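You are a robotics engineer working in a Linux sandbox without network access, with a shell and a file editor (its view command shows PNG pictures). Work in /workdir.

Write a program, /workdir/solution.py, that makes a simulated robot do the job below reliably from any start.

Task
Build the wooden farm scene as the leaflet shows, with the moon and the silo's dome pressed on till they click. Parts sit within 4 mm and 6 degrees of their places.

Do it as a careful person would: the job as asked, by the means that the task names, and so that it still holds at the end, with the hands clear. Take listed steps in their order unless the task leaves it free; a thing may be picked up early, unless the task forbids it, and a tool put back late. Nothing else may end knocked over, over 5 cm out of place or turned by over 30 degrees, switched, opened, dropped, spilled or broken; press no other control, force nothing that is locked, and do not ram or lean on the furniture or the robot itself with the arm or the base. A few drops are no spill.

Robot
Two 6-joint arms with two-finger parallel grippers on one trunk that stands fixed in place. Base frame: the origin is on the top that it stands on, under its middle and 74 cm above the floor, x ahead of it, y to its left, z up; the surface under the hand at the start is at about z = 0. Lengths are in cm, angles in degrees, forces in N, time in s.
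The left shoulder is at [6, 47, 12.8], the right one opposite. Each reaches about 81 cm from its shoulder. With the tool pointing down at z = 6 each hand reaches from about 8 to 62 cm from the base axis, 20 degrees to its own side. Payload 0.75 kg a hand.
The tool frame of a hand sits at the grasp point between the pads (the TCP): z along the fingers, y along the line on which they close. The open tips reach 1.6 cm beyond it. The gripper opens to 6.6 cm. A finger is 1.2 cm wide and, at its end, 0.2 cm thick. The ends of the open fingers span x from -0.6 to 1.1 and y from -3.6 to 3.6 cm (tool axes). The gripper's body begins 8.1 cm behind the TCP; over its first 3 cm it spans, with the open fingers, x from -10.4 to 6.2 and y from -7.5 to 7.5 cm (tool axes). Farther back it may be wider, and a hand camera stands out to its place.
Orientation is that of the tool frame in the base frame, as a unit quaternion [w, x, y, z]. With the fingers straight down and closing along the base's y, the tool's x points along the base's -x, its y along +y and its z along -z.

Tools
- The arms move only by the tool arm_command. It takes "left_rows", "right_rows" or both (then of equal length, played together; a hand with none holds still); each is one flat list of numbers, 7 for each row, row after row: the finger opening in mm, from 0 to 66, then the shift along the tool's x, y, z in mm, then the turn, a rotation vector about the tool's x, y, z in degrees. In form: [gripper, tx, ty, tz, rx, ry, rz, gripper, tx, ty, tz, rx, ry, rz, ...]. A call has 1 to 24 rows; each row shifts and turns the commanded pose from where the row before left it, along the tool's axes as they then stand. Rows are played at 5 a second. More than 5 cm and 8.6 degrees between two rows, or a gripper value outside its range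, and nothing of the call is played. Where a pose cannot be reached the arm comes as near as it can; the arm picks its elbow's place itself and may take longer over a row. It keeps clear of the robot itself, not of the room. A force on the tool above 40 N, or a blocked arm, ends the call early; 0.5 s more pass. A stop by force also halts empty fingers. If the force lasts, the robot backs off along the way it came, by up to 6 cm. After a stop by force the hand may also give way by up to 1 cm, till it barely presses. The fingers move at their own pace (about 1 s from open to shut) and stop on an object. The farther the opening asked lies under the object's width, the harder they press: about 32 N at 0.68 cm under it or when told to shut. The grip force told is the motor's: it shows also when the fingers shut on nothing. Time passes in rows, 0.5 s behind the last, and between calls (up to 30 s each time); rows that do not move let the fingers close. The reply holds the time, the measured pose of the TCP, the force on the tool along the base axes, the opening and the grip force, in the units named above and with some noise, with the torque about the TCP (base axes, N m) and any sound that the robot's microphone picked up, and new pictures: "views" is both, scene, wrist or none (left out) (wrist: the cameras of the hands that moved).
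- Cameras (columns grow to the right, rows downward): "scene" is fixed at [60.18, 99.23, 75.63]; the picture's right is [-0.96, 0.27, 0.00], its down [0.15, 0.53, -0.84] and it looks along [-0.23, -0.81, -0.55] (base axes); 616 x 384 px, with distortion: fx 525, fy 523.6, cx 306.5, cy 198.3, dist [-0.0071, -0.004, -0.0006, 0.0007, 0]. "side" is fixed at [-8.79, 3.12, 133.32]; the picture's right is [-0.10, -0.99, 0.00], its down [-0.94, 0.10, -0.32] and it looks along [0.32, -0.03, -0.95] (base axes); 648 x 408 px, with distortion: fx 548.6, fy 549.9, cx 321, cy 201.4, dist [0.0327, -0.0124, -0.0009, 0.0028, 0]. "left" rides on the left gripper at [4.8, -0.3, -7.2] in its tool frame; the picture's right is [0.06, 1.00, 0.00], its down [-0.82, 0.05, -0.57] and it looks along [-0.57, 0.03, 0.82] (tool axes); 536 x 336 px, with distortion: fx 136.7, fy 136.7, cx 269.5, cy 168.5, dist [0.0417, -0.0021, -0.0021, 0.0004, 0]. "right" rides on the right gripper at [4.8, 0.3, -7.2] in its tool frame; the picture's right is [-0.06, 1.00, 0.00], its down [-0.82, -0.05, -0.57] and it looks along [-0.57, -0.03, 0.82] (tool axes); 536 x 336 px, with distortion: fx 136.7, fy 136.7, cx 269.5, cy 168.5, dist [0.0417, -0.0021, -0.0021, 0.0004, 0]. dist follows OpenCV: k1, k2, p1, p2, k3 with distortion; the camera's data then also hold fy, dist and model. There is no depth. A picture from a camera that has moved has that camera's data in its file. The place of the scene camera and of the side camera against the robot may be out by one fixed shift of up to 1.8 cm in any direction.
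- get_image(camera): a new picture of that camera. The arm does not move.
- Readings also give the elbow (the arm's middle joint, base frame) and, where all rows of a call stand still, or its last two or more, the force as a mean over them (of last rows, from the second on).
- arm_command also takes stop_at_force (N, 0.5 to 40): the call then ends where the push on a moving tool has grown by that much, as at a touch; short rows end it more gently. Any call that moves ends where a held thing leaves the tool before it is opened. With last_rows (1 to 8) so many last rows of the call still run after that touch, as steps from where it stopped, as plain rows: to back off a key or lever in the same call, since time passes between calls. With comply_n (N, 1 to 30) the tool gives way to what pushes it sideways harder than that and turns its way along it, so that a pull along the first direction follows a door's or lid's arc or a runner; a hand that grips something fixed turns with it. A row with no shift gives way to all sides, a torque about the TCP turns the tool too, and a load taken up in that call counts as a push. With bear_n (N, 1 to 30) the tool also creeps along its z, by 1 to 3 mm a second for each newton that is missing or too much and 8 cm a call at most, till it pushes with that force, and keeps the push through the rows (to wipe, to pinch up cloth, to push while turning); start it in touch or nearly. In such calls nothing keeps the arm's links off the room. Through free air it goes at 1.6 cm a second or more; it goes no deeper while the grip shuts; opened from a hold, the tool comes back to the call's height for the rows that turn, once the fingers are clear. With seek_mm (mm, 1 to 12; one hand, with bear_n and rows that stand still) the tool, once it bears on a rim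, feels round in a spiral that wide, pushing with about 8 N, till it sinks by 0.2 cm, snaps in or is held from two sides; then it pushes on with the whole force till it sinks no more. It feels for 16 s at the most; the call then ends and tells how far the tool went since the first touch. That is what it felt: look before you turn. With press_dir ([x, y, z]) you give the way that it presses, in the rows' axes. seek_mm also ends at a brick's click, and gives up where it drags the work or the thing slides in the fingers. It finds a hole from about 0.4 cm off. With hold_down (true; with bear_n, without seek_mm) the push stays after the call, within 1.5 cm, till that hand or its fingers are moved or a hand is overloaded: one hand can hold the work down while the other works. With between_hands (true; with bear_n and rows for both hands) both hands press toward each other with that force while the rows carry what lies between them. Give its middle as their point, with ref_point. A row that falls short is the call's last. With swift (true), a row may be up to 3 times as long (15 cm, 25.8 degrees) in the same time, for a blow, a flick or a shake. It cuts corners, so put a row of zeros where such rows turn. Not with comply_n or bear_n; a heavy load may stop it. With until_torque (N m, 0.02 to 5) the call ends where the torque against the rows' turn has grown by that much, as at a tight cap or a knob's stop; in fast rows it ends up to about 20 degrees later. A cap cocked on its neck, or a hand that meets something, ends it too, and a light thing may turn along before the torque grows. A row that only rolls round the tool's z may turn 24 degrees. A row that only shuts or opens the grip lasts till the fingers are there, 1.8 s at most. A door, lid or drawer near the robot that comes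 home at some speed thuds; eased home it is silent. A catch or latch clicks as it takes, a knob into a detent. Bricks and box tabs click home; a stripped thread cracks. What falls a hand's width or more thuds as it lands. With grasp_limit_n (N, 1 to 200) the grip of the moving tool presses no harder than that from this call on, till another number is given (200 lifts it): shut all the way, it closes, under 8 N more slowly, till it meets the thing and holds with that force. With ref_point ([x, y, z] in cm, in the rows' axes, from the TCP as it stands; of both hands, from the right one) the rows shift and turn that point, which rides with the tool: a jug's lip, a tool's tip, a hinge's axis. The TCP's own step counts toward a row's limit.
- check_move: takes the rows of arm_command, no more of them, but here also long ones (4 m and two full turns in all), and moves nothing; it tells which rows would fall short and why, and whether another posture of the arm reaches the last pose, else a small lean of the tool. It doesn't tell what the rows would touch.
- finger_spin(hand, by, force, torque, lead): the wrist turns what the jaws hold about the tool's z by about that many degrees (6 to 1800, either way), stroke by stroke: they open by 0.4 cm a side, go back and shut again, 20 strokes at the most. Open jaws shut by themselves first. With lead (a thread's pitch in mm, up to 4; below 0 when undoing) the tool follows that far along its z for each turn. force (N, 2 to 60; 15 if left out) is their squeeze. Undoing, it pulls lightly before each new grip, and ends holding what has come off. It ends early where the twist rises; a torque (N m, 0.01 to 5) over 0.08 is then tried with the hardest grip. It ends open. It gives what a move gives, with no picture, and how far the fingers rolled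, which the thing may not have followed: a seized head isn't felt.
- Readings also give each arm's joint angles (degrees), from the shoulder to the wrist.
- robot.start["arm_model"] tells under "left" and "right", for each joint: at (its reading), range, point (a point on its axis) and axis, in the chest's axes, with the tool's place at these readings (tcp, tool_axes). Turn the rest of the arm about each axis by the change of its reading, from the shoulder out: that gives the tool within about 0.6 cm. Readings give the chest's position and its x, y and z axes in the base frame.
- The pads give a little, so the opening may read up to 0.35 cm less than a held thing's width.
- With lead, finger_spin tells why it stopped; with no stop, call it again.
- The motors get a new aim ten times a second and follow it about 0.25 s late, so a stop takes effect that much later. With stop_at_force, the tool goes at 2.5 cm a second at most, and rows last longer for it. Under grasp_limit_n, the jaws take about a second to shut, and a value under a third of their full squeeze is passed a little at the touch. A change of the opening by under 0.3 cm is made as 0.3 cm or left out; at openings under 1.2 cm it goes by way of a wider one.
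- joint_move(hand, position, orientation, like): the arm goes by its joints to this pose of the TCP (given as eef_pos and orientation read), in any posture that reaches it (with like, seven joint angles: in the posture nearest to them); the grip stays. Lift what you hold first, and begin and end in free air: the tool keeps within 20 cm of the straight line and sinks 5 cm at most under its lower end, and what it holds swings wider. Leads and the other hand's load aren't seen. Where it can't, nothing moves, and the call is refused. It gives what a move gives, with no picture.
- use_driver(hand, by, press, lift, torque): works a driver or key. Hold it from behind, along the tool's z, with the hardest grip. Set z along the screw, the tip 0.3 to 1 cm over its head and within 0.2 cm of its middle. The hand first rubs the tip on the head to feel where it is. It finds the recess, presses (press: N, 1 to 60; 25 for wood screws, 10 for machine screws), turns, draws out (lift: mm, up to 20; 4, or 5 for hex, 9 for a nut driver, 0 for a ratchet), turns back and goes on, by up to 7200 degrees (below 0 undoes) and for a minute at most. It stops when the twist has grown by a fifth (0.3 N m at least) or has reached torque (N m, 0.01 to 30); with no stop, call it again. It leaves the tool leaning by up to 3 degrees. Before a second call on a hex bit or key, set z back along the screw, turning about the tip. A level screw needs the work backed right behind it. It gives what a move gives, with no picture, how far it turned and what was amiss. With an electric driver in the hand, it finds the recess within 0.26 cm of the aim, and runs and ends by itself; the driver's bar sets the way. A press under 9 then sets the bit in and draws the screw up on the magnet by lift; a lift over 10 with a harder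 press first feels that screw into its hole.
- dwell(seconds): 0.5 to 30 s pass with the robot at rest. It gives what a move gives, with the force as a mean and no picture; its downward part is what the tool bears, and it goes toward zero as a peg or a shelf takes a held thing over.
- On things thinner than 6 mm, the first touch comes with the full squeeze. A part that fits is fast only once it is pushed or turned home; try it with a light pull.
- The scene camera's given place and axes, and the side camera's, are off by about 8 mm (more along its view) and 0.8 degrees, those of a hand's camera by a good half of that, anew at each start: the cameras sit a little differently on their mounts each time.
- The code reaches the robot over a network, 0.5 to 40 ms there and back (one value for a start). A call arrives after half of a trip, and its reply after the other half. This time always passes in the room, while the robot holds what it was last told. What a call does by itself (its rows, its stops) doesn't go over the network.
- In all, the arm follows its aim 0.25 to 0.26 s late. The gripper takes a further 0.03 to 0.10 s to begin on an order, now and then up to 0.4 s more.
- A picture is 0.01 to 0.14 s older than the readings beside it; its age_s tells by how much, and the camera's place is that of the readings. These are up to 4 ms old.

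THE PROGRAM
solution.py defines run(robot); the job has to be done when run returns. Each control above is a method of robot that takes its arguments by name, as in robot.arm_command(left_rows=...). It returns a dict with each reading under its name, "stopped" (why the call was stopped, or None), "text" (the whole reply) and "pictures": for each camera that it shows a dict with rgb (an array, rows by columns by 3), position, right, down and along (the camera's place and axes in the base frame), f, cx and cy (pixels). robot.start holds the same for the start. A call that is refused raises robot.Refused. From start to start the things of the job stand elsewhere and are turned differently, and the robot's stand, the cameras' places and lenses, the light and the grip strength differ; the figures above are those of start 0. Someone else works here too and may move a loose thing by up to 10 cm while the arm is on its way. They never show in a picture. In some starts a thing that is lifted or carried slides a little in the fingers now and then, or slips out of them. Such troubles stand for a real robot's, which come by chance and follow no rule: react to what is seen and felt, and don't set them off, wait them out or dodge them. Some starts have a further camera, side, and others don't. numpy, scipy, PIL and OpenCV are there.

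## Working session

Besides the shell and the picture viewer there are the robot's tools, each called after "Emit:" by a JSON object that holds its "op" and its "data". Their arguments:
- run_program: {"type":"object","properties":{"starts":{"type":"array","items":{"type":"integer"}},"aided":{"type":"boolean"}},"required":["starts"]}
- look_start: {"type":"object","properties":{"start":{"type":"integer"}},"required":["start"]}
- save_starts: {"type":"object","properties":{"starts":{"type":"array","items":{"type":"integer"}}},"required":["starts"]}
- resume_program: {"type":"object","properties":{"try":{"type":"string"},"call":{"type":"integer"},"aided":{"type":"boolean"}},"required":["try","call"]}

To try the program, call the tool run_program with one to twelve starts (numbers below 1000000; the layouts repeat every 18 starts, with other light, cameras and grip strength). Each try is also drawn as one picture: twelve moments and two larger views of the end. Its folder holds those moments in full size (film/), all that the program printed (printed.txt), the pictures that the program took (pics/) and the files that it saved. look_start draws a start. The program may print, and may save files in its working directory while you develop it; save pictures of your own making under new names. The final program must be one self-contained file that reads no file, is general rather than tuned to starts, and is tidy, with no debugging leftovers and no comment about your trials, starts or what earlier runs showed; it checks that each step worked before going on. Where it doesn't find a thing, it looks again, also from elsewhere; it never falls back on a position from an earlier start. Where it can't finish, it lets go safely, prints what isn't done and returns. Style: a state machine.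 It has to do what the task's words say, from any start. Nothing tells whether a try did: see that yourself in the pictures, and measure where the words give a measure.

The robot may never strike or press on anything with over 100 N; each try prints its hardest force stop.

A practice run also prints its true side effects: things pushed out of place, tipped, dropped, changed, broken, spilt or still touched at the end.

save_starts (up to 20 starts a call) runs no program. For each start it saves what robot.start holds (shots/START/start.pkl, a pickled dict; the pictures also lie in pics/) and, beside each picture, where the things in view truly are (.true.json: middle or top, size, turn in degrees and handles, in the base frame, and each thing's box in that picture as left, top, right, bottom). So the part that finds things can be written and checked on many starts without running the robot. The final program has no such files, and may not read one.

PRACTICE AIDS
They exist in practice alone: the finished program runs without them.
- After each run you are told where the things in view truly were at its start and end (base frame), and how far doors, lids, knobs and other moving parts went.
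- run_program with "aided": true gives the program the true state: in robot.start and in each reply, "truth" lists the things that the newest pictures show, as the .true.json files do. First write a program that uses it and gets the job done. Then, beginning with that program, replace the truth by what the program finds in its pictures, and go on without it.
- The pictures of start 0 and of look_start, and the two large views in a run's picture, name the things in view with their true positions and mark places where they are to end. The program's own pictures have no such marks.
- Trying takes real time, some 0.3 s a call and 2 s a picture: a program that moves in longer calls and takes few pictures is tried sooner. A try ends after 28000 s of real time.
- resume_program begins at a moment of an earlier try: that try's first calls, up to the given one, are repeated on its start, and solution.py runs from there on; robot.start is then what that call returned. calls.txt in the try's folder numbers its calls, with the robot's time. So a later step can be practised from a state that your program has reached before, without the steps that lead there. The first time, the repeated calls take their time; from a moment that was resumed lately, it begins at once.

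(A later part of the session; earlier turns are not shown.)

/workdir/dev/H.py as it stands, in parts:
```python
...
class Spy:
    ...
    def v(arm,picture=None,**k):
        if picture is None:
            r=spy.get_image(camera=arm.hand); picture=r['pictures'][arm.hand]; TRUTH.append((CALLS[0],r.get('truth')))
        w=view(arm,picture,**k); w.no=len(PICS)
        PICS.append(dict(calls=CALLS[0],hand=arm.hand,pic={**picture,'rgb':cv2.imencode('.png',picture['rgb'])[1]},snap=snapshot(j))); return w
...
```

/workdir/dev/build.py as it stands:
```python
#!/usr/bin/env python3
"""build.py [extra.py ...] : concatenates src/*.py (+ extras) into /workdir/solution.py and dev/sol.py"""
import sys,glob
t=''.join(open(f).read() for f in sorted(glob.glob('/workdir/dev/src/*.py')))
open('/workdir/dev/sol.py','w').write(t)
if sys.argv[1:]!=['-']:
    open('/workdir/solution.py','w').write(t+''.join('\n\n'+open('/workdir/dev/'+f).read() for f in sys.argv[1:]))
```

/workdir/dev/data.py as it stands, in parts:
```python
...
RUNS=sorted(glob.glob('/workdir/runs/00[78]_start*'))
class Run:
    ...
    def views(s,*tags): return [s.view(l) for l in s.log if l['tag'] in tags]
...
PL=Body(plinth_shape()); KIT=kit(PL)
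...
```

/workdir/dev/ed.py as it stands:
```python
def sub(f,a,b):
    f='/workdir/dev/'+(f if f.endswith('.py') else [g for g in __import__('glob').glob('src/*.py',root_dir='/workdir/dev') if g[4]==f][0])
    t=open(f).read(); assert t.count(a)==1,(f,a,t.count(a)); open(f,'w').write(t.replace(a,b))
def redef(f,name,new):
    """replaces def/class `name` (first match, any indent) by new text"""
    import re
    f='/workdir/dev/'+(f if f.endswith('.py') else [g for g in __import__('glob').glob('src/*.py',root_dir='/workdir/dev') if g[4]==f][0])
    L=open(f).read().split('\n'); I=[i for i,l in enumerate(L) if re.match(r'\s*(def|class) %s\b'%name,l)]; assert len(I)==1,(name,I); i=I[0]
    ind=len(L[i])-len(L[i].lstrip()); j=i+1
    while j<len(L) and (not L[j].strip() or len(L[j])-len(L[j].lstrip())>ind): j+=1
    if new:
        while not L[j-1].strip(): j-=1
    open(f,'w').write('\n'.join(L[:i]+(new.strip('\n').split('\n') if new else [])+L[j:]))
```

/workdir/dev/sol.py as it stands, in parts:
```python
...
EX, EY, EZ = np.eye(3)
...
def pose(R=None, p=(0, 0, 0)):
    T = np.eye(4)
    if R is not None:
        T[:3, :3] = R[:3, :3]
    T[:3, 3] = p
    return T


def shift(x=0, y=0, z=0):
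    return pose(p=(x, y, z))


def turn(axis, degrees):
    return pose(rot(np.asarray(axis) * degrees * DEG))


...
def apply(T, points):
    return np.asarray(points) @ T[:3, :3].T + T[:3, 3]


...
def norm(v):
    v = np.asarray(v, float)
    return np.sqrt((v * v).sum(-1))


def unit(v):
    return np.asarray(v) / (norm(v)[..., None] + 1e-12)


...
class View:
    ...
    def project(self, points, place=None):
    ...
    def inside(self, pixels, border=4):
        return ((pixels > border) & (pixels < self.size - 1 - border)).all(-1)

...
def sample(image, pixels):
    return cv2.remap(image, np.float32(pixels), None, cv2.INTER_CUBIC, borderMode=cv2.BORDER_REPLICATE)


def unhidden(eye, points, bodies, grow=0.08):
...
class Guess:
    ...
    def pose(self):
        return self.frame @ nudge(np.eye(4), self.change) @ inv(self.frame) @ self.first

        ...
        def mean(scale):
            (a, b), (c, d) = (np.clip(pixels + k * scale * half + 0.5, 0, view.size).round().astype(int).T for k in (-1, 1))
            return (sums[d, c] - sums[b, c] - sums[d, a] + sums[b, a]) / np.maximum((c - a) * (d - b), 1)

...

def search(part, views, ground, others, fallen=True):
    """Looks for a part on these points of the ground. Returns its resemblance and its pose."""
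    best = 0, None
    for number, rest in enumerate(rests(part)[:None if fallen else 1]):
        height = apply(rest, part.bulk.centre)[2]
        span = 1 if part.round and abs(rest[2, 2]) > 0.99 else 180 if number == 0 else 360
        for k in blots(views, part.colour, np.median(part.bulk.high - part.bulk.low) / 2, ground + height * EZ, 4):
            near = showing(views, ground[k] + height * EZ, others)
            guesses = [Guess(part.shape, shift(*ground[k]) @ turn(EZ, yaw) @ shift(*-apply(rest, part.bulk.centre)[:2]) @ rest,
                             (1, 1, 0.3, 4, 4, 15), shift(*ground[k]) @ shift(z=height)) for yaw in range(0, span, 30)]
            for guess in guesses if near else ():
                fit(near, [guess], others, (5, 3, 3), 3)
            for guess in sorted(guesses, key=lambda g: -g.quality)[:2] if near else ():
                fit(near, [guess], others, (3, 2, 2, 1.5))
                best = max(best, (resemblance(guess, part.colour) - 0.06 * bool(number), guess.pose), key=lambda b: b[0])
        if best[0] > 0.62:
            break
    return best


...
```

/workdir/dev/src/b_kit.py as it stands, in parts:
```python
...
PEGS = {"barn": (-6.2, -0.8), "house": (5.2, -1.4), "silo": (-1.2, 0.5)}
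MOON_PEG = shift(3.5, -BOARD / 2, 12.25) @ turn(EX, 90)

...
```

```bash
cd /workdir/dev && cat src/h_job.py
```

```text
# ---------------------------------------------------------------- the job

State = Enum("State", "CALIBRATE SURVEY CHOOSE LOCATE PLAN PICK HAND_OVER CARRY INSERT PRESS CLAMP RELEASE DONE")
EASIEST_FIRST = ("dome", "autumn tree", "barn", "barn roof", "tall fir", "left fir", "right fir", "house roof", "silo", "house", "moon")


class Groping:
    """Where a seat is likely to be, around where it was seen, after the touches that missed it."""

    def __init__(self):
        self.spots = np.mgrid[-0.4:0.41:0.02, -0.4:0.41:0.02].transpose(1, 2, 0)
        self.odds = (1 + (norm(self.spots) / 0.16) ** 2) ** -3

    def chances(self):
        chances = cv2.GaussianBlur(self.odds, (0, 0), 2.5)
        return chances / chances.max()

    def best(self):
        return self.spots.reshape(-1, 2)[self.chances().argmax()]

    def worth(self, spot):
        return self.chances().flat[norm(self.spots - spot).argmin()]

    def missed(self, spot):
        self.odds *= 1 - 0.75 * np.exp(-0.5 * (norm(self.spots - spot) / 0.06) ** 2)


class Job:
    def __init__(self, robot):
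        self.scene = Scene()
        self.plinth, self.parts = self.scene.plinth, self.scene.parts
        self.rig = Rig(robot, self.scene.bodies)
        self.arms = list(self.rig.arms.values())
        self.state, self.part = State.CALIBRATE, None
        self.sightings = []

    def step(self):
        self.state = getattr(self, self.state.name.lower())()

    def sight(self, arm, shots):
        self.rig.park(self.rig.other(arm))
        outward = np.arctan2(*(self.plinth.pose[:2, 3] - arm.shoulder[:2])[::-1]) / DEG
        for azimuth, slant, distance, roll in shots:
            if self.rig.face(arm, self.plinth.pose[:3, 3], heading(outward + azimuth, slant), distance, roll):
                guess = sight_plinth(self.rig.view(arm), self.plinth.shape, self.plinth.pose if self.sightings else None)
                if guess:
                    first = self.plinth.pose if self.sightings else guess.pose
                    self.sightings.append((arm, arm.motors, guess.edges[0]))
                    self.plinth.pose, misses = calibrate(self.arms, self.sightings, first)

    def sighted_views(self):
        for arm, read, edges in self.sightings:
            edges.view.pose, edges.view.slack = arm.frames(read + arm.offsets)[-1] @ arm.mount, (0.04, 0.15)
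        return [edges.view for _, _, edges in self.sightings]

    def calibrate(self):
        scene, rig = self.scene, self.rig
        patches = [green_patch(rig.view(arm, rig.robot.start["pictures"][arm.hand])) for arm in self.arms]
        self.plinth.pose = max(patches, key=lambda patch: patch[0])[1]
        for arm in self.arms[::-1]:
            self.sight(arm, [(0, 15, 31, 0), (70, 35, 34, 80), (-70, 35, 34, -80), (0, 45, 38, 20)])
        guess = sight_rack(self.sighted_views(), self.parts, scene.things())
        for body in (scene.rack, scene.mat, scene.leaflet, scene.bag):
            body.pose = guess.pose
        for name, at in RACK.items():
            self.parts[name].pose = guess.pose @ shift(*at, MAT)
        del scene.unseen[:2]
        for arm in self.arms:
            self.sight(arm, [(0, 0, 20, -100), (90, 40, 22, 0), (-90, 40, 22, 0), (0, 30, 21, 120)])
            arm.tint = colour_cast([edges for owner, _, edges in self.sightings if owner is arm], self.plinth.pose)
        return State.SURVEY

    def survey(self):
        scene, rig, views = self.scene, self.rig, []
        for hand, *spot, azimuth, slant in (("right", 30, 6, 30, 25), ("right", 42, -6, 20, 15), ("right", 52, -22, 90, 10),
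                                            ("right", 60, -6, 0, 15), ("right", 57, 10, 0, 30), ("right", 44, 6, 30, 30),
                                            ("left", 22, 6, -40, 25)):
            arm = rig.arms[hand]
            rig.park(rig.other(arm))
            if rig.face(arm, apply(scene.rack.pose, (*spot, 2)), heading(azimuth, slant), 26):
                views.append(rig.view(arm))
        for part in (self.parts[name] for name in EASIEST_FIRST):
            if part.pose is None:
                merit, place = search(part, views, scene.ground(), scene.things())
                note(part.name, merit)
                part.pose = place if merit > 0.35 else None
        scene.unseen = []
        return State.CHOOSE

    def choose(self):
        self.part = next((part for part in self.parts.values() if not part.seated), None)
        return State.LOCATE if self.part else State.DONE

    def look_at(self, arm, part, way, distance=19, also=()):
        """A close view of a part from about this way, or None."""
        other = self.rig.other(arm)
        screens = self.scene.things(part) + other.bodies()
        points = apply(part.pose, part.shape.points[::len(part.shape.points) // 30])
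        if self.rig.face(arm, part.centre, way, distance, shown=lambda eye: unhidden(eye, points, screens).mean(), also=also):
            return self.rig.view(arm)

    def locate(self):
        part, scene = self.part, self.scene
        arm = min(self.arms, key=lambda a: norm(a.shoulder - part.centre))
        self.rig.park(self.rig.other(arm))
        outward = yaw_of(part.pose) + 90 if part.name in SLOTS else np.arctan2(*(part.centre - arm.shoulder)[1::-1]) / DEG
        self.views = list(filter(None, (self.look_at(arm, part, heading(outward + side, 40), 15 + part.shape.radius) for side in (45, -45))))
        guess = Guess(part.shape, part.pose, (1, 1, 0.2, 3, 3, 10), shift(*part.centre))
        fit(self.views, [guess], scene.things(part))
        note("located", resemblance(guess, part.colour), guess.change)
        part.pose = guess.pose
        return State.PLAN

    def plan(self):
        part = self.part
        target = Station(part.goal @ part.turns, Obstacles(self.scene.things(part)), part.goal[:3, 2] * (part.depth + 1.5))
        for arm in self.arms if part.name == "moon" else ():
            clamp = self.clamp_stance(self.rig.other(arm), [])
            if clamp:
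                target.special[arm] = target.obstacles.plus(clamp.arm.bodies(clamp.arm.solve(clamp.tool), WIDEST))
        found = self.scene.transfer(part, self.arms, target)
        if not found:
            raise Setback(f"no hand can bring the {part.name} to its place")
        self.take, *self.between, self.put = found[1]
        note("plan", [s.arm.hand for s in found[1][::2]], found[0], 180 - tilt_of(self.put.tool), self.take.opening, self.put.opening)
        return State.PICK

    def clamp_stance(self, arm, bodies):
        """How this arm can get its fingers round the moon and the sky together, clear of these bodies."""
        sky = self.parts["sky"]
        station = Station([sky.pose], Obstacles(self.scene.things(sky, self.parts["moon"]) + bodies), 0 * EZ)
        found = carries([arm], grasps(sky, [(apply(MOON_PEG, 0.6 * EZ), EY, 4.2)]), [station])
        return found[0][1][0] if found else None

    def seize(self, stance):
        """Closes the fingers on the part, after a last look from just before it."""
        part, rig, arm, grasp = self.part, self.rig, stance.arm, stance.grasp
        rig.grip(arm, WIDEST)
        if not rig.travel(arm, arm.solve(part.pose @ grasp.tool @ shift(z=-STAND_OFF))):
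            raise Setback(f"there is no way to the {part.name}")
        rig.steer(arm, part.pose @ grasp.tool @ shift(z=-STAND_OFF))
        guess = Guess(part.shape, part.pose, (0.3, 0.3, 0.1, 1, 1, 3), shift(*part.centre))
        fit([rig.view(arm)] + self.views, [guess], self.scene.things(part), (3, 2, 1.5))
        note("again", guess.quality, guess.change / DEGS)
        tool = guess.pose @ grasp.tool
        rig.grip(arm, stance.opening)
        for back in (3.5, 2.2, 1.2, 0.5, 0):
            rig.steer(arm, tool @ shift(z=-back))
        rig.grip(arm, 0)
        note("grip", arm.width, arm.squeeze, gap(inv(tool) @ arm.tool, np.eye(4)) / DEGS)
        if abs(arm.width - grasp.width + 0.1) > 0.4:
            raise Setback(f"the fingers did not close on the {part.name}")
        arm.load, arm.grasp, arm.hold = part, grasp, squared(inv(arm.tool) @ guess.pose, inv(grasp.tool))
        self.scene.held = part

    def let_go(self, arm, opening):
        self.rig.steer(arm, arm.tool, blind=True)
        self.rig.grip(arm, opening)
        arm.load, tool = None, arm.tool
        for back in (0.5, 1.5, 3, STAND_OFF):
            self.rig.steer(arm, tool @ shift(z=-back))

    def pick(self):
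        arm = self.take.arm
        self.rig.park(self.rig.other(arm))
        self.part.pose = self.take.place
        self.seize(self.take)
        tool = arm.frames(arm.meant)[-1]
        for up in (0.4, 1, 1.8, 3.5):
            self.rig.steer(arm, shift(z=up) @ tool, blind=True)
        return State.HAND_OVER if self.between else State.CARRY

    def hand_over(self):
        part, rig, (giving, taking) = self.part, self.rig, self.between
        giver, taker = giving.arm, taking.arm
        if not rig.travel(giver, giver.solve(giving.place @ inv(giver.hold))):
            raise Setback("there is no way to the other hand")
        side = giver.tool[:3, 1] * np.sign(giver.tool[:3, 1] @ (part.centre - taker.shoulder))
        self.views = list(filter(None, [self.look_at(taker, part, unit(side + 0.5 * taking.tool[:3, 2]), 17)]))
        self.find_in_hand(giver, self.views + [rig.view(giver)])
        self.seize(taking)
        self.let_go(giver, giving.opening)
        rig.park(giver)
        return State.CARRY

    def over(self, height, x=0, y=0):
        """The tool's pose with the held part this far above its seat."""
        return self.part.goal @ shift(x, y, height) @ self.spin @ inv(self.put.arm.hold)

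    def carry(self):
        part, rig, arm = self.part, self.rig, self.put.arm
        self.spin = inv(part.goal) @ self.put.place
        if not rig.travel(arm, arm.solve(self.over(part.depth + 3))):
            raise Setback(f"there is no way to the place of the {part.name}")
        for height in (2, 1.3):
            rig.steer(arm, self.over(part.depth + height))
        return State.CLAMP if part.name == "moon" else State.INSERT

    def observe(self):
        """Brings the free hand's camera to where it sees the held part and its seat."""
        part, arm = self.part, self.put.arm
        other = self.rig.other(arm)
        side = arm.tool[:3, 1] * [1, 1, 0]
        back = self.plinth.pose[:3, 1]
        way = unit(side * np.sign(side @ (back + 0.5 * unit(part.centre - other.shoulder))) + 0.4 * back - 0.8 * EZ)
        screens = self.scene.things() + arm.bodies()
        points = apply(part.pose, part.shape.points[::len(part.shape.points) // 30])
        home = arm.bodies(arm.solve(self.over(0), within=False))
        if not self.rig.face(other, (part.centre + part.pose[:3, 3]) / 2, way, 13 + 0.6 * part.shape.radius,
                             shown=lambda eye: unhidden(eye, points, screens).mean(), also=home, room=2):
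            raise Setback(f"the {part.name} cannot be seen at its place")

    def find_in_hand(self, arm, views):
        """Measures how the part lies in this hand. Returns a guess that may be refined further."""
        part, loose = self.part, (0.4, 0.04, 0.4, 0.7, 5, 0.7)
        for reach in (0.3, 0.9):
            slides = [shift(x, 0, z) for x, z in [(0, 0), *circle(0, 0, reach, 6)]] + [turn(EY, k * 20 * reach) for k in (-2, -1, 1, 2)]
            guess = best_fit(views, part.shape, [arm.tool @ slide @ arm.hold for slide in slides], loose, self.scene.things(), arm.tool)
            if guess.quality > 0.5:
                break
        note("in hand", guess.quality, guess.expected, gap(inv(arm.tool) @ guess.pose @ inv(arm.hold), np.eye(4)) / DEGS)
        if guess.quality < 0.35:
            raise Setback(f"the {part.name} is not seen in the hand")
        arm.hold = squared(inv(arm.tool) @ guess.pose, inv(arm.grasp.tool))
        part.pose = arm.tool @ arm.hold
        return Guess(part.shape, part.pose, loose, arm.tool)

    def align(self):
        """Measures, with both cameras, the held part against what it goes onto."""
        part, arm, scene = self.part, self.put.arm, self.scene
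        views = [self.rig.view(arm), self.rig.view(self.rig.other(arm))]
        views[0].slack, views[1].slack = (0.01, 0.03), (0.1, 0.25)
        held = self.find_in_hand(arm, views)
        under = {self.plinth: Guess(self.plinth.shape, self.plinth.pose, (0.4, 0.4, 0.15, 0.3, 0.3, 1))}
        under.setdefault(part.carrier, Guess(part.carrier.shape, part.carrier.pose, (0.2, 0.2, 0.1, 3, 0.3, 1), part.carrier.pose))
        fit(views, list(under.values()), scene.things(*under) + [(part.shape, part.pose)], (8, 5, 3, 3))
        fit(views, [held, *under.values()], scene.things(*under), (3, 2, 1.5))
        note("align", held.quality, held.change / DEGS, *[x for g in under.values() for x in (g.quality, g.change / DEGS)][-2:])
        for body, guess in under.items():
            scene.move(body, guess.pose)
        arm.hold, part.pose = inv(arm.tool) @ held.pose, held.pose

    @property
    def offset(self):
        """Where the held part is in the axes of its seat."""
        return (inv(self.part.goal) @ self.part.pose)[:3, 3]

    def hover(self, groping):
        """Brings the part just over a likely spot."""
        part, rig, arm = self.part, self.rig, self.put.arm
        spot, axes = groping.best(), part.goal[:3, :3]
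        for height in (0.75, 0.45):
            rig.steer(arm, self.over(part.depth + height, *spot))
        for enough in np.linspace(0.85, 0.4, 8):
            height = self.offset[2] - part.depth
            if height < 0.02 or (height < 0.24 and groping.worth(self.offset[:2]) > enough):
                break
            lowered = arm.solve(shift(*axes[:, 2] * 0.7 * min(0, 0.16 - height)) @ arm.tool, within=False)
            rig.follow(arm, [lowered + arm.nimble(part.pose[:3, 3]) @ axes[:, :2] @ (spot - self.offset[:2]) * 0.7])

    def sink(self):
        """Lowers the part till it bears lightly; tells whether it is home."""
        part, rig, arm = self.part, self.rig, self.put.arm
        start, height, up = arm.tool, self.offset[2], part.goal[:3, 2]
        arm.meant = arm.q
        for aim in np.arange(part.depth - 0.3, -0.7, -0.22):
            rig.steer(arm, shift(*up * (aim - height)) @ start, blind=True)
            if self.offset[2] - aim > (0.25 if self.offset[2] > part.depth - 0.25 else 0.45):
                break
        return self.offset[2] < (0.45 if part.name == "dome" else 0.2)

    def insert(self):
        part, rig, arm = self.part, self.rig, self.put.arm
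        self.observe()
        groping = Groping()
        for _ in range(20):
            self.align()
            self.hover(groping)
            spot = self.offset
            home = self.sink()
            note("hop", spot - [0, 0, part.depth], self.offset - [0, 0, part.depth])
            if home:
                return State.PRESS if part.name == "dome" else State.RELEASE
            groping.missed(spot[:2])
            rig.steer(arm, shift(*part.goal[:3, 2] * (part.depth + 1.1 - self.offset[2])) @ arm.tool, blind=True)
        raise Setback(f"the {part.name} does not go in")

    def press(self):
        rig, arm = self.rig, self.put.arm
        rig.heard = ""
        for _ in range(12):
            rig.steer(arm, shift(z=-0.25) @ arm.frames(arm.meant)[-1], blind=True)
            note("press", self.offset, arm.lag, arm.force)
            if "snap" in rig.heard:
                break
        return State.RELEASE

    def clamp(self):
        """The free hand squeezes the moon and the sky together, so that the plinth feels no push."""
        part, rig, arm = self.part, self.rig, self.put.arm
        helper = rig.other(arm)
        self.observe()
        self.align()
        rig.steer(arm, self.over(part.depth + 0.9))
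        stance = self.clamp_stance(helper, arm.bodies(arm.solve(self.over(0), within=False)))
        if not stance or not rig.travel(helper, helper.solve(stance.tool @ shift(z=-8))):
            raise Setback("the free hand cannot get round the moon")
        note("clamp", stance.cost, 180 - tilt_of(stance.tool), stance.grasp.tool[:3, 3])
        for back in (8, 5, 3, 1.5, 0.6, 0):
            rig.steer(helper, stance.tool @ shift(z=-back))
        groping = Groping()
        for _ in range(20):
            self.align()
            self.hover(groping)
            spot = self.offset
            for opening in (2.8, 2.4, 2.05):
                rig.grip(helper, opening)
            note("hop", spot - [0, 0, part.depth], helper.width)
            if helper.width < 2.3:
                break
            groping.missed(spot[:2])
            rig.grip(helper, stance.opening)
            rig.steer(arm, self.over(part.depth + 0.9), blind=True)
        rig.steer(arm, shift(*-0.35 * part.goal[:3, 2]) @ arm.tool, blind=True)
        rig.grip(helper, 0)
        note("clamped", helper.width, helper.squeeze, "snap" in rig.heard)
        rig.grip(helper, 5)
        for back in (1, 3, 5, 8):
            rig.steer(helper, stance.tool @ shift(z=-back))
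        return State.RELEASE

    def release(self):
        part = self.part
        self.let_go(self.put.arm, self.put.opening)
        self.scene.held = None
        part.pose, part.seated = part.goal, True
        return State.CHOOSE
```

```bash
cd /workdir/dev; cat util.py t3.py sfit.py n data.py; ls /workdir /workdir/runs /workdir/shots
```

```text
import numpy as np, cv2, pickle, json, glob
def load_start(s): return pickle.load(open(f'/workdir/shots/{s}/start.pkl','rb'))
def K(p): return np.array([[p['f'],0,p['cx']],[0,p.get('fy',p['f']),p['cy']],[0,0,1.]])
def Rc(p): return np.array([p['right'],p['down'],p['along']]).T
def ray(p,uv):
    x=cv2.undistortPoints(np.array(uv,float).reshape(-1,1,2),K(p),np.array(p['dist'],float)).reshape(-1,2)
    d=np.c_[x,np.ones(len(x))]@Rc(p).T
    return d/np.linalg.norm(d,axis=1)[:,None]
def onz(p,uv,z):
    d=ray(p,uv); o=np.array(p['position']); return o+d*((z-o[2])/d[:,2])[:,None]
def tri(obs):
    A=np.zeros((3,3));b=np.zeros(3)
    for p,uv in obs:
        d=ray(p,uv)[0];M=np.eye(3)-np.outer(d,d);A+=M;b+=M@np.array(p['position'])
    return np.linalg.solve(A,b)
def truth(s):
    seen={}
    for f in sorted(glob.glob(f'/workdir/shots/{s}/pics/*.true.json')):
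        for t in json.load(open(f))['things']:
            seen[(t['name'],tuple(t['centre']))]=t
    return list(seen.values())
def save(name,rgb): cv2.imwrite(name,np.ascontiguousarray(rgb[...,::-1]))
def up(im,k): return cv2.resize(im,None,fx=k,fy=k,interpolation=cv2.INTER_CUBIC)
def grid(ims,n):
    h=max(i.shape[0] for i in ims); w=max(i.shape[1] for i in ims)
    ims=[np.pad(i,((0,h-i.shape[0]),(0,w-i.shape[1]),(0,0))) for i in ims]
    while len(ims)%n: ims.append(np.zeros_like(ims[0]))
    return np.vstack([np.hstack(ims[i:i+n]) for i in range(0,len(ims),n)])
def plot(xys,W=230,H=200,eq=False):
    im=np.full((H,W,3),255,'u1'); A=np.vstack([np.c_[x,y] for x,y in xys]); lo,hi=A.min(0),A.max(0)+1e-9
    if eq: m=np.abs(A).max(); lo,hi=np.array([-m,-m]),np.array([m,m])
    f=lambda P:((P-lo)/(hi-lo)*[W-10,10-H]+[5,H-5]).round().astype('i4')
    o=f(np.zeros(2)); cv2.line(im,(0,int(o[1])),(W,int(o[1])),(200,200,200)); cv2.line(im,(int(o[0]),0),(int(o[0]),H),(200,200,200))
    for (x,y),c in zip(xys,[(200,0,0),(0,140,0),(0,0,220),(0,0,0),(200,0,200),(0,170,170)]*9):
        P=f(np.c_[x,y]); cv2.polylines(im,[P],False,c)
        for p in P: cv2.circle(im,tuple(map(int,p)),1,c,-1)
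    cv2.putText(im,f'x{lo[0]:.2f}..{hi[0]:.2f} y{lo[1]:.2f}..{hi[1]:.2f}',(2,10),0,.33,(0,0,0)); return im
from ana import *
NAMES={'night sky panel':'sky','dark green hill':'green hill','picket fence':'left fence','wooden cow':'cow','short fir':'left fir','wooden barn':'barn','wooden house':'house'}
def layout(s,square=True):
    S=Scene(); S.unseen=[]; K=S.parts
    T=truth(s); t=[t for t in T if t['name']=='wide hill'][0]; W=shift(*t['centre'][:2])@turn(EZ,t['yaw']); t=[t for t in T if 'plinth' in t['name']][0]
    S.plinth.pose=shift(*t['centre'][:2],DECK)@turn(EZ,t['yaw']) if abs(t['yaw']+90)<5 or not square else W@shift(27,-9.5,DECK)
    for b in (S.rack,S.mat,S.leaflet,S.bag): b.pose=W
    for n,at in RACK.items(): K[n].pose=W@shift(*at,MAT)
    for t in T:
        n=NAMES.get(t['name'],t['name'])
        if n=='left fir' and K[n].pose is not None: n='right fir'
        if n in K and n not in RACK: K[n].pose=shift(*t['centre'][:2],max(0,t['foot_top_z'][0]) if t['tilt']<3 or t['tilt']>40 else .6)@turn(EZ,t['yaw'])@rests(K[n])[int(t['tilt']>40)]
    F={int(k)%18:v for k,v in pickle.load(open('found.pkl','rb')).items()}.get(s%18)
    for n,p in dict(moon=(14,-31),silo=(16,-21),dome=(16,-11)).items(): K[n].pose=F[n] if F and n in F else shift(*p)
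    return S
if __name__=='__main__':
  arms=[Arm(h,load_start(0)) for h in HANDS]
  for s in map(int,sys.argv[1:]):
    S=layout(s); o=[]; t0=time.time()
    for n,p in S.parts.items():
        t1=time.time(); f=S.transfer(p,arms,Station(p.goal@p.turns,Obstacles(S.things(p)),p.goal[:3,2]*(p.depth+1.5))); sh=''.join(w[0] for w in n.split()) if ' ' in n else n[:3]
        o.append(f"{sh}:"+(f"{''.join(x.arm.hand[0] for x in f[1][::2])}{f[0]:.1f}/{180-tilt_of(f[1][-1].tool):.0f}" if f else 'NONE')+(f'[{time.time()-t1:.0f}s]' if time.time()-t1>6 else '')); p.pose=p.goal; p.seated=True
    print(s,*o,round(time.time()-t0),flush=True)
"""refine(make, params, sets): joint fit of shape parameters and poses. sets from gather(runs, part names)"""
from ana import *
def gather(runs,names,by=('locate','seize','align','hand_over'),per=1):
    S=[]
    for run in runs:
        L=Log(run); n={}
        for f in L.fits:
            k=f['part'],f['by']
            if f['part'] in names and f['by'] in by and n.get(k,0)<per:
                n[k]=n.get(k,0)+1; vs=[L.view(e[0]) for e in f['edges'][0]][::-1]; vs[-1]=L.view(vs[-1].no); sc=L.j.scene
                S.append(dict(L=L,views=vs,T=f['poses'][0],others=sc.things(sc.parts[f['part']])))
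    return S
def refine(mk,P,S,free=None,its=(3,3,2,2,1.5,1.5),prior=.15,show=8,size=150):
    P=dict(P); free=free or list(P); P0=dict(P)
    ends=lambda P:np.array([e[:2] for e in mk(**P).edges])
    for reach in its:
        sh=mk(**P).done(); E0=ends(P); D=np.array([(ends({**P,k:P[k]+1e-3})-E0)/1e-3 for k in free]); H=np.eye(len(free))/prior**2; b=np.array([P0[k]-P[k] for k in free])/prior**2; Q=[]
        for s in S:
            g=Guess(sh,s['T'],(.5,.5,.5,8,8,8),shift(*apply(s['T'],sh.centre))); fit(s['views'],[g],s['others'],(reach,reach,2),1); s['T']=g.pose; s['f']=FITS[-1]; Q.append(g.quality); n=len(g.edges); A=[];r=[];w=[]
            for m,e in enumerate(g.edges):
                if not len(e.at): continue
                i=norm(e.own[:,None]-sh.points).argmin(1); d=D[:,sh.edge[i]]; d=d[:,:,0]+(d[:,:,1]-d[:,:,0])*sh.share[i][:,None]; R=e.rates(); J=np.zeros((len(i),6+6*n))
                J[:,:6]=np.c_[R,np.cross(e.world-g.pose[:3,3],R)]; J[:,6+6*m:12+6*m]=np.c_[R,np.cross(e.world-e.place[:3,3],R)]
                A.append(np.c_[((d@g.pose[:3,:3].T)*R).sum(2).T,J]); r.append(e.left); w.append(e.weight/(1+(e.left/(reach/3))**2)**2/.6**2)
            A=np.vstack(A); r=np.concatenate(r); w=np.concatenate(w); k=len(free); M=A.T@(A*w[:,None]); v=A.T@(w*r)
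            M[k:,k:]+=np.diag(np.r_[[.5]*3,[8*DEG]*3,([.04]*3+[.15*DEG]*3)*n]**-2.); X=M[:k,k:]@np.linalg.inv(M[k:,k:]); H+=M[:k,:k]-X@M[k:,:k]; b+=v[:k]
        for k,d in zip(free,np.linalg.solve(H,b)): P[k]+=d
    print(' '.join(f'{k}={P[k]:.2f}({e*100:.0f})' for k,e in zip(free,np.sqrt(np.diag(np.linalg.inv(H))))),np.array(Q))
    ims=sorted([i for s in S for i in s['L'].show(s['f'],k=4,pad=5)],key=lambda i:-i.size)[:show]
    return P,thumbs(ims,show,size)
cat $(ls -d /workdir/runs/${1}*|tail -1)/notes.txt | tr -s " "
from sol import *; from util import *
import time,sys
np.set_printoptions(suppress=True,linewidth=220)
RUNS=sorted(glob.glob('/workdir/runs/00[78]_start*'))
class Run:
    def __init__(s,d):
        s.D=pickle.load(open(d+'/log.pkl','rb')); s.name=d.split('start')[1]; s.log=s.D['log']; s.P=s.D['P']
        s.arms={h:Arm(h,s.D['start']) for h in HANDS}
        for h,a in s.arms.items():
            a.offsets,a.mount=s.D['cal'][h]; a.tint=np.zeros(3)
            l=[l for l in s.log if l['hand']==h][0]; a.given_mount=inv(a.frames(l['motors'][h])[-1])@camera_pose(l['pic'])
        s.truth={}
        for l in s.log:
            for t in l['truth'] or []: s.truth[t['name'],tuple(t['centre'])]=t
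        s.truth=list(s.truth.values())
        for h,a in s.arms.items():
            E=[]
            for l in s.log:
                if l['tag']=='cal' and l['hand']==h: v=s.view(l); E.append(type('E',(),dict(view=v,place=v.pose)))
            a.tint=colour_cast(E,s.P)
        t=[t for t in s.truth if 'plinth' in t['name']][0]; s.X=s.P@inv(shift(*t['centre'][:2],DECK)@turn(EZ,t['yaw']))
        t=[t for t in s.truth if 'wide' in t['name']][0]; s.W=s.X@shift(*t['centre'][:2])@turn(EZ,t['yaw'])
    def view(s,l):
        for h,a in s.arms.items(): a.motors=l['motors'][h]; a.width=l['width'][h]
        a=s.arms[l['hand']]
        return View(l['pic'],a.tool@a.mount,a.bodies()[:2]+s.arms[OTHER[a.hand]].bodies(),a.tint)
    def views(s,*tags): return [s.view(l) for l in s.log if l['tag'] in tags]
NAMES={'night sky panel':'sky','dark green hill':'green hill','picket fence':'left fence','wooden cow':'cow','short fir':'left fir','wooden barn':'barn','wooden house':'house'}
PL=Body(plinth_shape()); KIT=kit(PL)
def true_bodies(r):
    o=[]
    for t in r.truth:
        n=NAMES.get(t['name'],t['name'])
        if n not in KIT or (t['tilt']>3 and n!='sky'): continue
        T=shift(*t['centre'][:2],t['foot_top_z'][0])@turn(EZ,t['yaw']); sh=KIT[n].shape
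        o.append((n,sh,T@shift(*-sh.centre[:2])))
    return o
def overlay(v,gs,k=4,pad=8,rgb=None):
    im=up((255*np.sqrt(v.light)).clip(0,255).astype('u1'),k).copy(); U=[]
    for g in gs:
        for e in g.edges:
            if e.view is v:
                U.append(e.at)
                for a,w,l in zip(e.at+e.across*(e.miss-e.left)[:,None],e.weight,e.left): cv2.circle(im,tuple(np.round((a+.5)*k-.5).astype(int)),1,(0,255,255) if w>.3 and abs(l)<.8 else (255,0,255),-1)
    U=np.vstack(U) if U else []
    if len(U): lo=np.maximum(U.min(0)-pad,0).astype(int)*k; hi=(U.max(0)+pad).astype(int)*k; im=im[lo[1]:hi[1],lo[0]:hi[0]]
    else: im=im[:10,:10]
    return im[::-1,::-1]
def thumbs(ims,n,S=150):
    return grid([cv2.resize(i,None,fx=S/max(i.shape),fy=S/max(i.shape),interpolation=cv2.INTER_AREA) for i in ims],n)
/workdir:
dev
pics
runs
shots
solution.py
start0

/workdir/runs:
002_start0
003_start0
003_start3
004_start0
004_start12
005_start0
006_start0
007_start18
008_start19
008_start21
008_start23
008_start25
008_start26
008_start27
008_start28
008_start30
009_start18
010_start18
011_start18
012_start18
013_start18
014_start18
015_start18
016_start18
017_start18
018_start18
019_start18
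020_start18
021_start18

/workdir/shots:
0
1
10
11
12
13
14
15
16
17
2
3
4
5
6
7
8
9
```

View /workdir/start0/pics/000_scene.png

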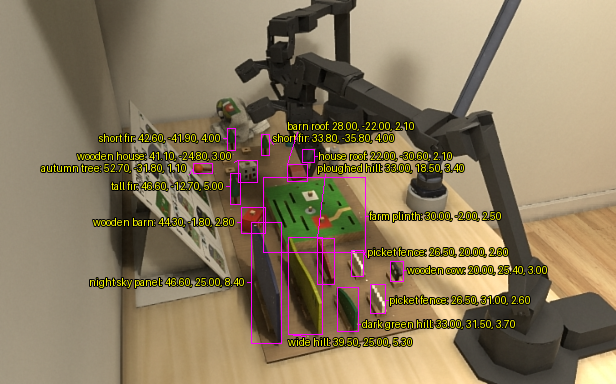

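View /workdir/start0/pics/000_side.png

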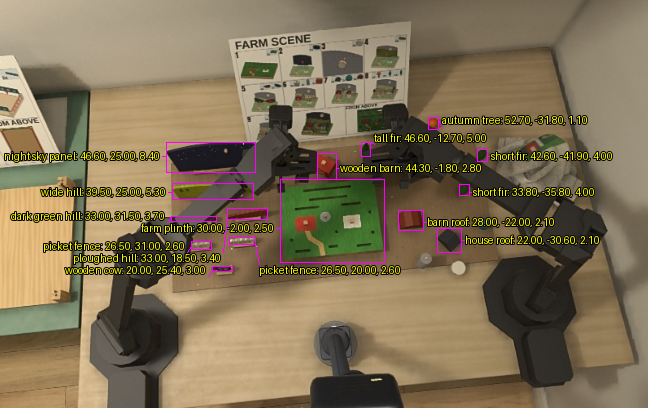

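```bash
cd /workdir/dev && cat > /tmp/e.py <<'EOF'
from ed import *
sub('b','''MOON_PEG = shift(''','''# Spots on the doors and windows, spots on the wall beside them, and how the tones of the two differ.
FRONTS = {"house": ([(x, -1.6, z) for x in (-1.15, 1.15) for z in (1.25, 2.85)] + [(0, -1.6, 1)],
                    [(x, -1.6, 2.05) for x in (-1.15, 1.15)] + [(x, -1.6, 3.65) for x in (-1.15, 0, 1.15)] + [(0, -1.6, 2.85)],
                    (-1.0, 0.15, 0)),
          "barn": ([(x, -1.8, 1.42 + slope * x) for x in np.linspace(-1, 1, 7) for slope in (-1.06, 1.06)],
                   [(x, -1.8, z) for x in (-1.9, 1.9) for z in (0.7, 1.5, 2.3, 3.1)], (0.15, -0.4, 0))}
MOON_PEG = shift(''')
sub('d','''def search(part''','''def front_evidence(part, views, others):
    """Above zero if a building shows its door or its bare back as its pose has them, below zero if it is turned round."""
    *spots, contrast = (np.array(entry) for entry in FRONTS[part.name])
    evidence = 0
    for view, (sign, T) in itertools.product(views, ((1, part.pose), (-1, part.pose @ turn(EZ, 180)))):
        eye, groups = view.pose[:3, 3], [apply(T, points) for points in spots]
        facing = unit(groups[0].mean(0) - eye) @ T[:3, 1]
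        seen = [view.inside(view.project(points)) & unhidden(eye, points, view.screens + others) for points in groups]
        if facing > 0.25 and min(share.mean() for share in seen) > 0.35:
            mark, wall = (sample(view.tone, view.project(points[share])[None])[0].mean(0) for points, share in zip(groups, seen))
            evidence += sign * facing * np.clip((mark - wall) @ contrast / (contrast @ contrast) - 0.4, -0.4, 0.4)
    return evidence


def search(part''')
EOF
PYTHONPATH=. python3 /tmp/e.py && python3 build.py - && cat > /tmp/t.py <<'EOF'
from data import *
F=pickle.load(open('/tmp/fr.pkl','rb')); print(type(F), len(F), (list(F.items())[0] if isinstance(F,dict) else [type(x) for x in F[0]]))
EOF
PYTHONPATH=. python3 /tmp/t.py
```

```text
Traceback (most recent call last):
  File "/tmp/t.py", line 1, in <module>
    from data import *
  File "/workdir/dev/data.py", line 1, in <module>
    from sol import *; from util import *
    ^^^^^^^^^^^^^^^^^
  File "/workdir/dev/sol.py", line 5, in <module>
    import cv2
ModuleNotFoundError: No module named 'cv2'
```

```bash
cd /workdir/dev && python3 - < /tmp/t.py
```

```text
<class 'list'> 16 [<class 'str'>, <class 'str'>, <class 'numpy.ndarray'>]
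```

```bash
cd /workdir/dev && python3 - <<'EOF'
from data import *
F=pickle.load(open('/tmp/fr.pkl','rb'))
R={}
for a,b,T in F:
    d=[d for d in RUNS if d==a or d.endswith('start'+a)][0]
    if d not in R: R={d:Run(d)}
    r=R[d]; p=KIT[b]; p.pose=T
    V=sorted(r.views('near','survey'),key=lambda v:norm(v.pose[:3,3]-p.centre))[:9]
    print(r.name,b,*[f'{norm(v.pose[:3,3]-p.centre):.0f}:{front_evidence(p,[v],[(PL.shape,r.P)]):.2f}' for v in V])
EOF
```

```text
18 barn 24:0.19 26:0.00 32:0.00 34:0.00 34:0.00 39:0.00 42:0.00 42:0.00 44:0.00
18 house 20:0.00 22:0.00 23:0.14 24:0.00 25:0.00 26:0.00 29:0.02 29:0.00 31:0.00
19 barn 16:0.00 20:0.00 22:0.00 24:0.00 25:0.00 25:0.00 25:0.25 26:0.00 29:0.00
21 barn 18:0.00 23:0.00 23:0.00 24:0.17 26:0.00 27:0.00 27:0.31 30:0.10 32:0.16
21 house 24:0.14 25:0.17 26:0.07 26:0.10 28:0.00 30:0.00 35:0.13 35:0.18 36:0.00
23 barn 25:0.19 26:0.11 27:0.11 30:0.13 30:0.13 31:0.00 31:0.16 36:0.00 37:-0.31
23 house 19:0.00 19:0.00 21:0.13 22:0.00 23:0.00 24:0.12 27:0.04 28:0.00 28:0.11
25 barn 26:0.00 29:0.26 31:0.16 32:0.16 34:0.00 36:0.22 37:0.00 38:0.00 43:-0.11
25 house 18:0.00 20:0.00 24:0.00 24:0.19 24:0.00 26:0.00 27:0.00 31:0.16 36:0.00
26 barn 23:0.00 31:0.24 38:0.00 39:0.26 40:0.33 45:0.00 46:0.00 51:-0.14 51:0.00
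27 barn 17:0.00 22:0.13 22:0.00 24:0.00 24:0.00 25:0.00 26:0.11 28:0.25 30:0.11
27 house 16:0.00 17:0.00 21:0.25 21:0.06 22:0.00 23:0.00 26:0.00 27:0.11 27:0.00
28 barn 23:0.00 33:0.21 41:0.00 41:0.00 43:0.26 48:0.00 51:0.37 52:0.00 53:0.36
28 house 19:0.00 22:0.03 22:0.00 22:0.00 24:0.00 26:0.00 26:0.00 28:0.00 33:0.16
30 barn 16:0.00 20:0.11 23:0.00 23:0.19 24:0.00 25:0.00 26:0.00 26:0.19 29:0.08
30 house 18:0.00 25:0.00 25:0.00 27:0.00 29:0.00 32:0.13 32:0.20 38:0.00 38:0.00
```

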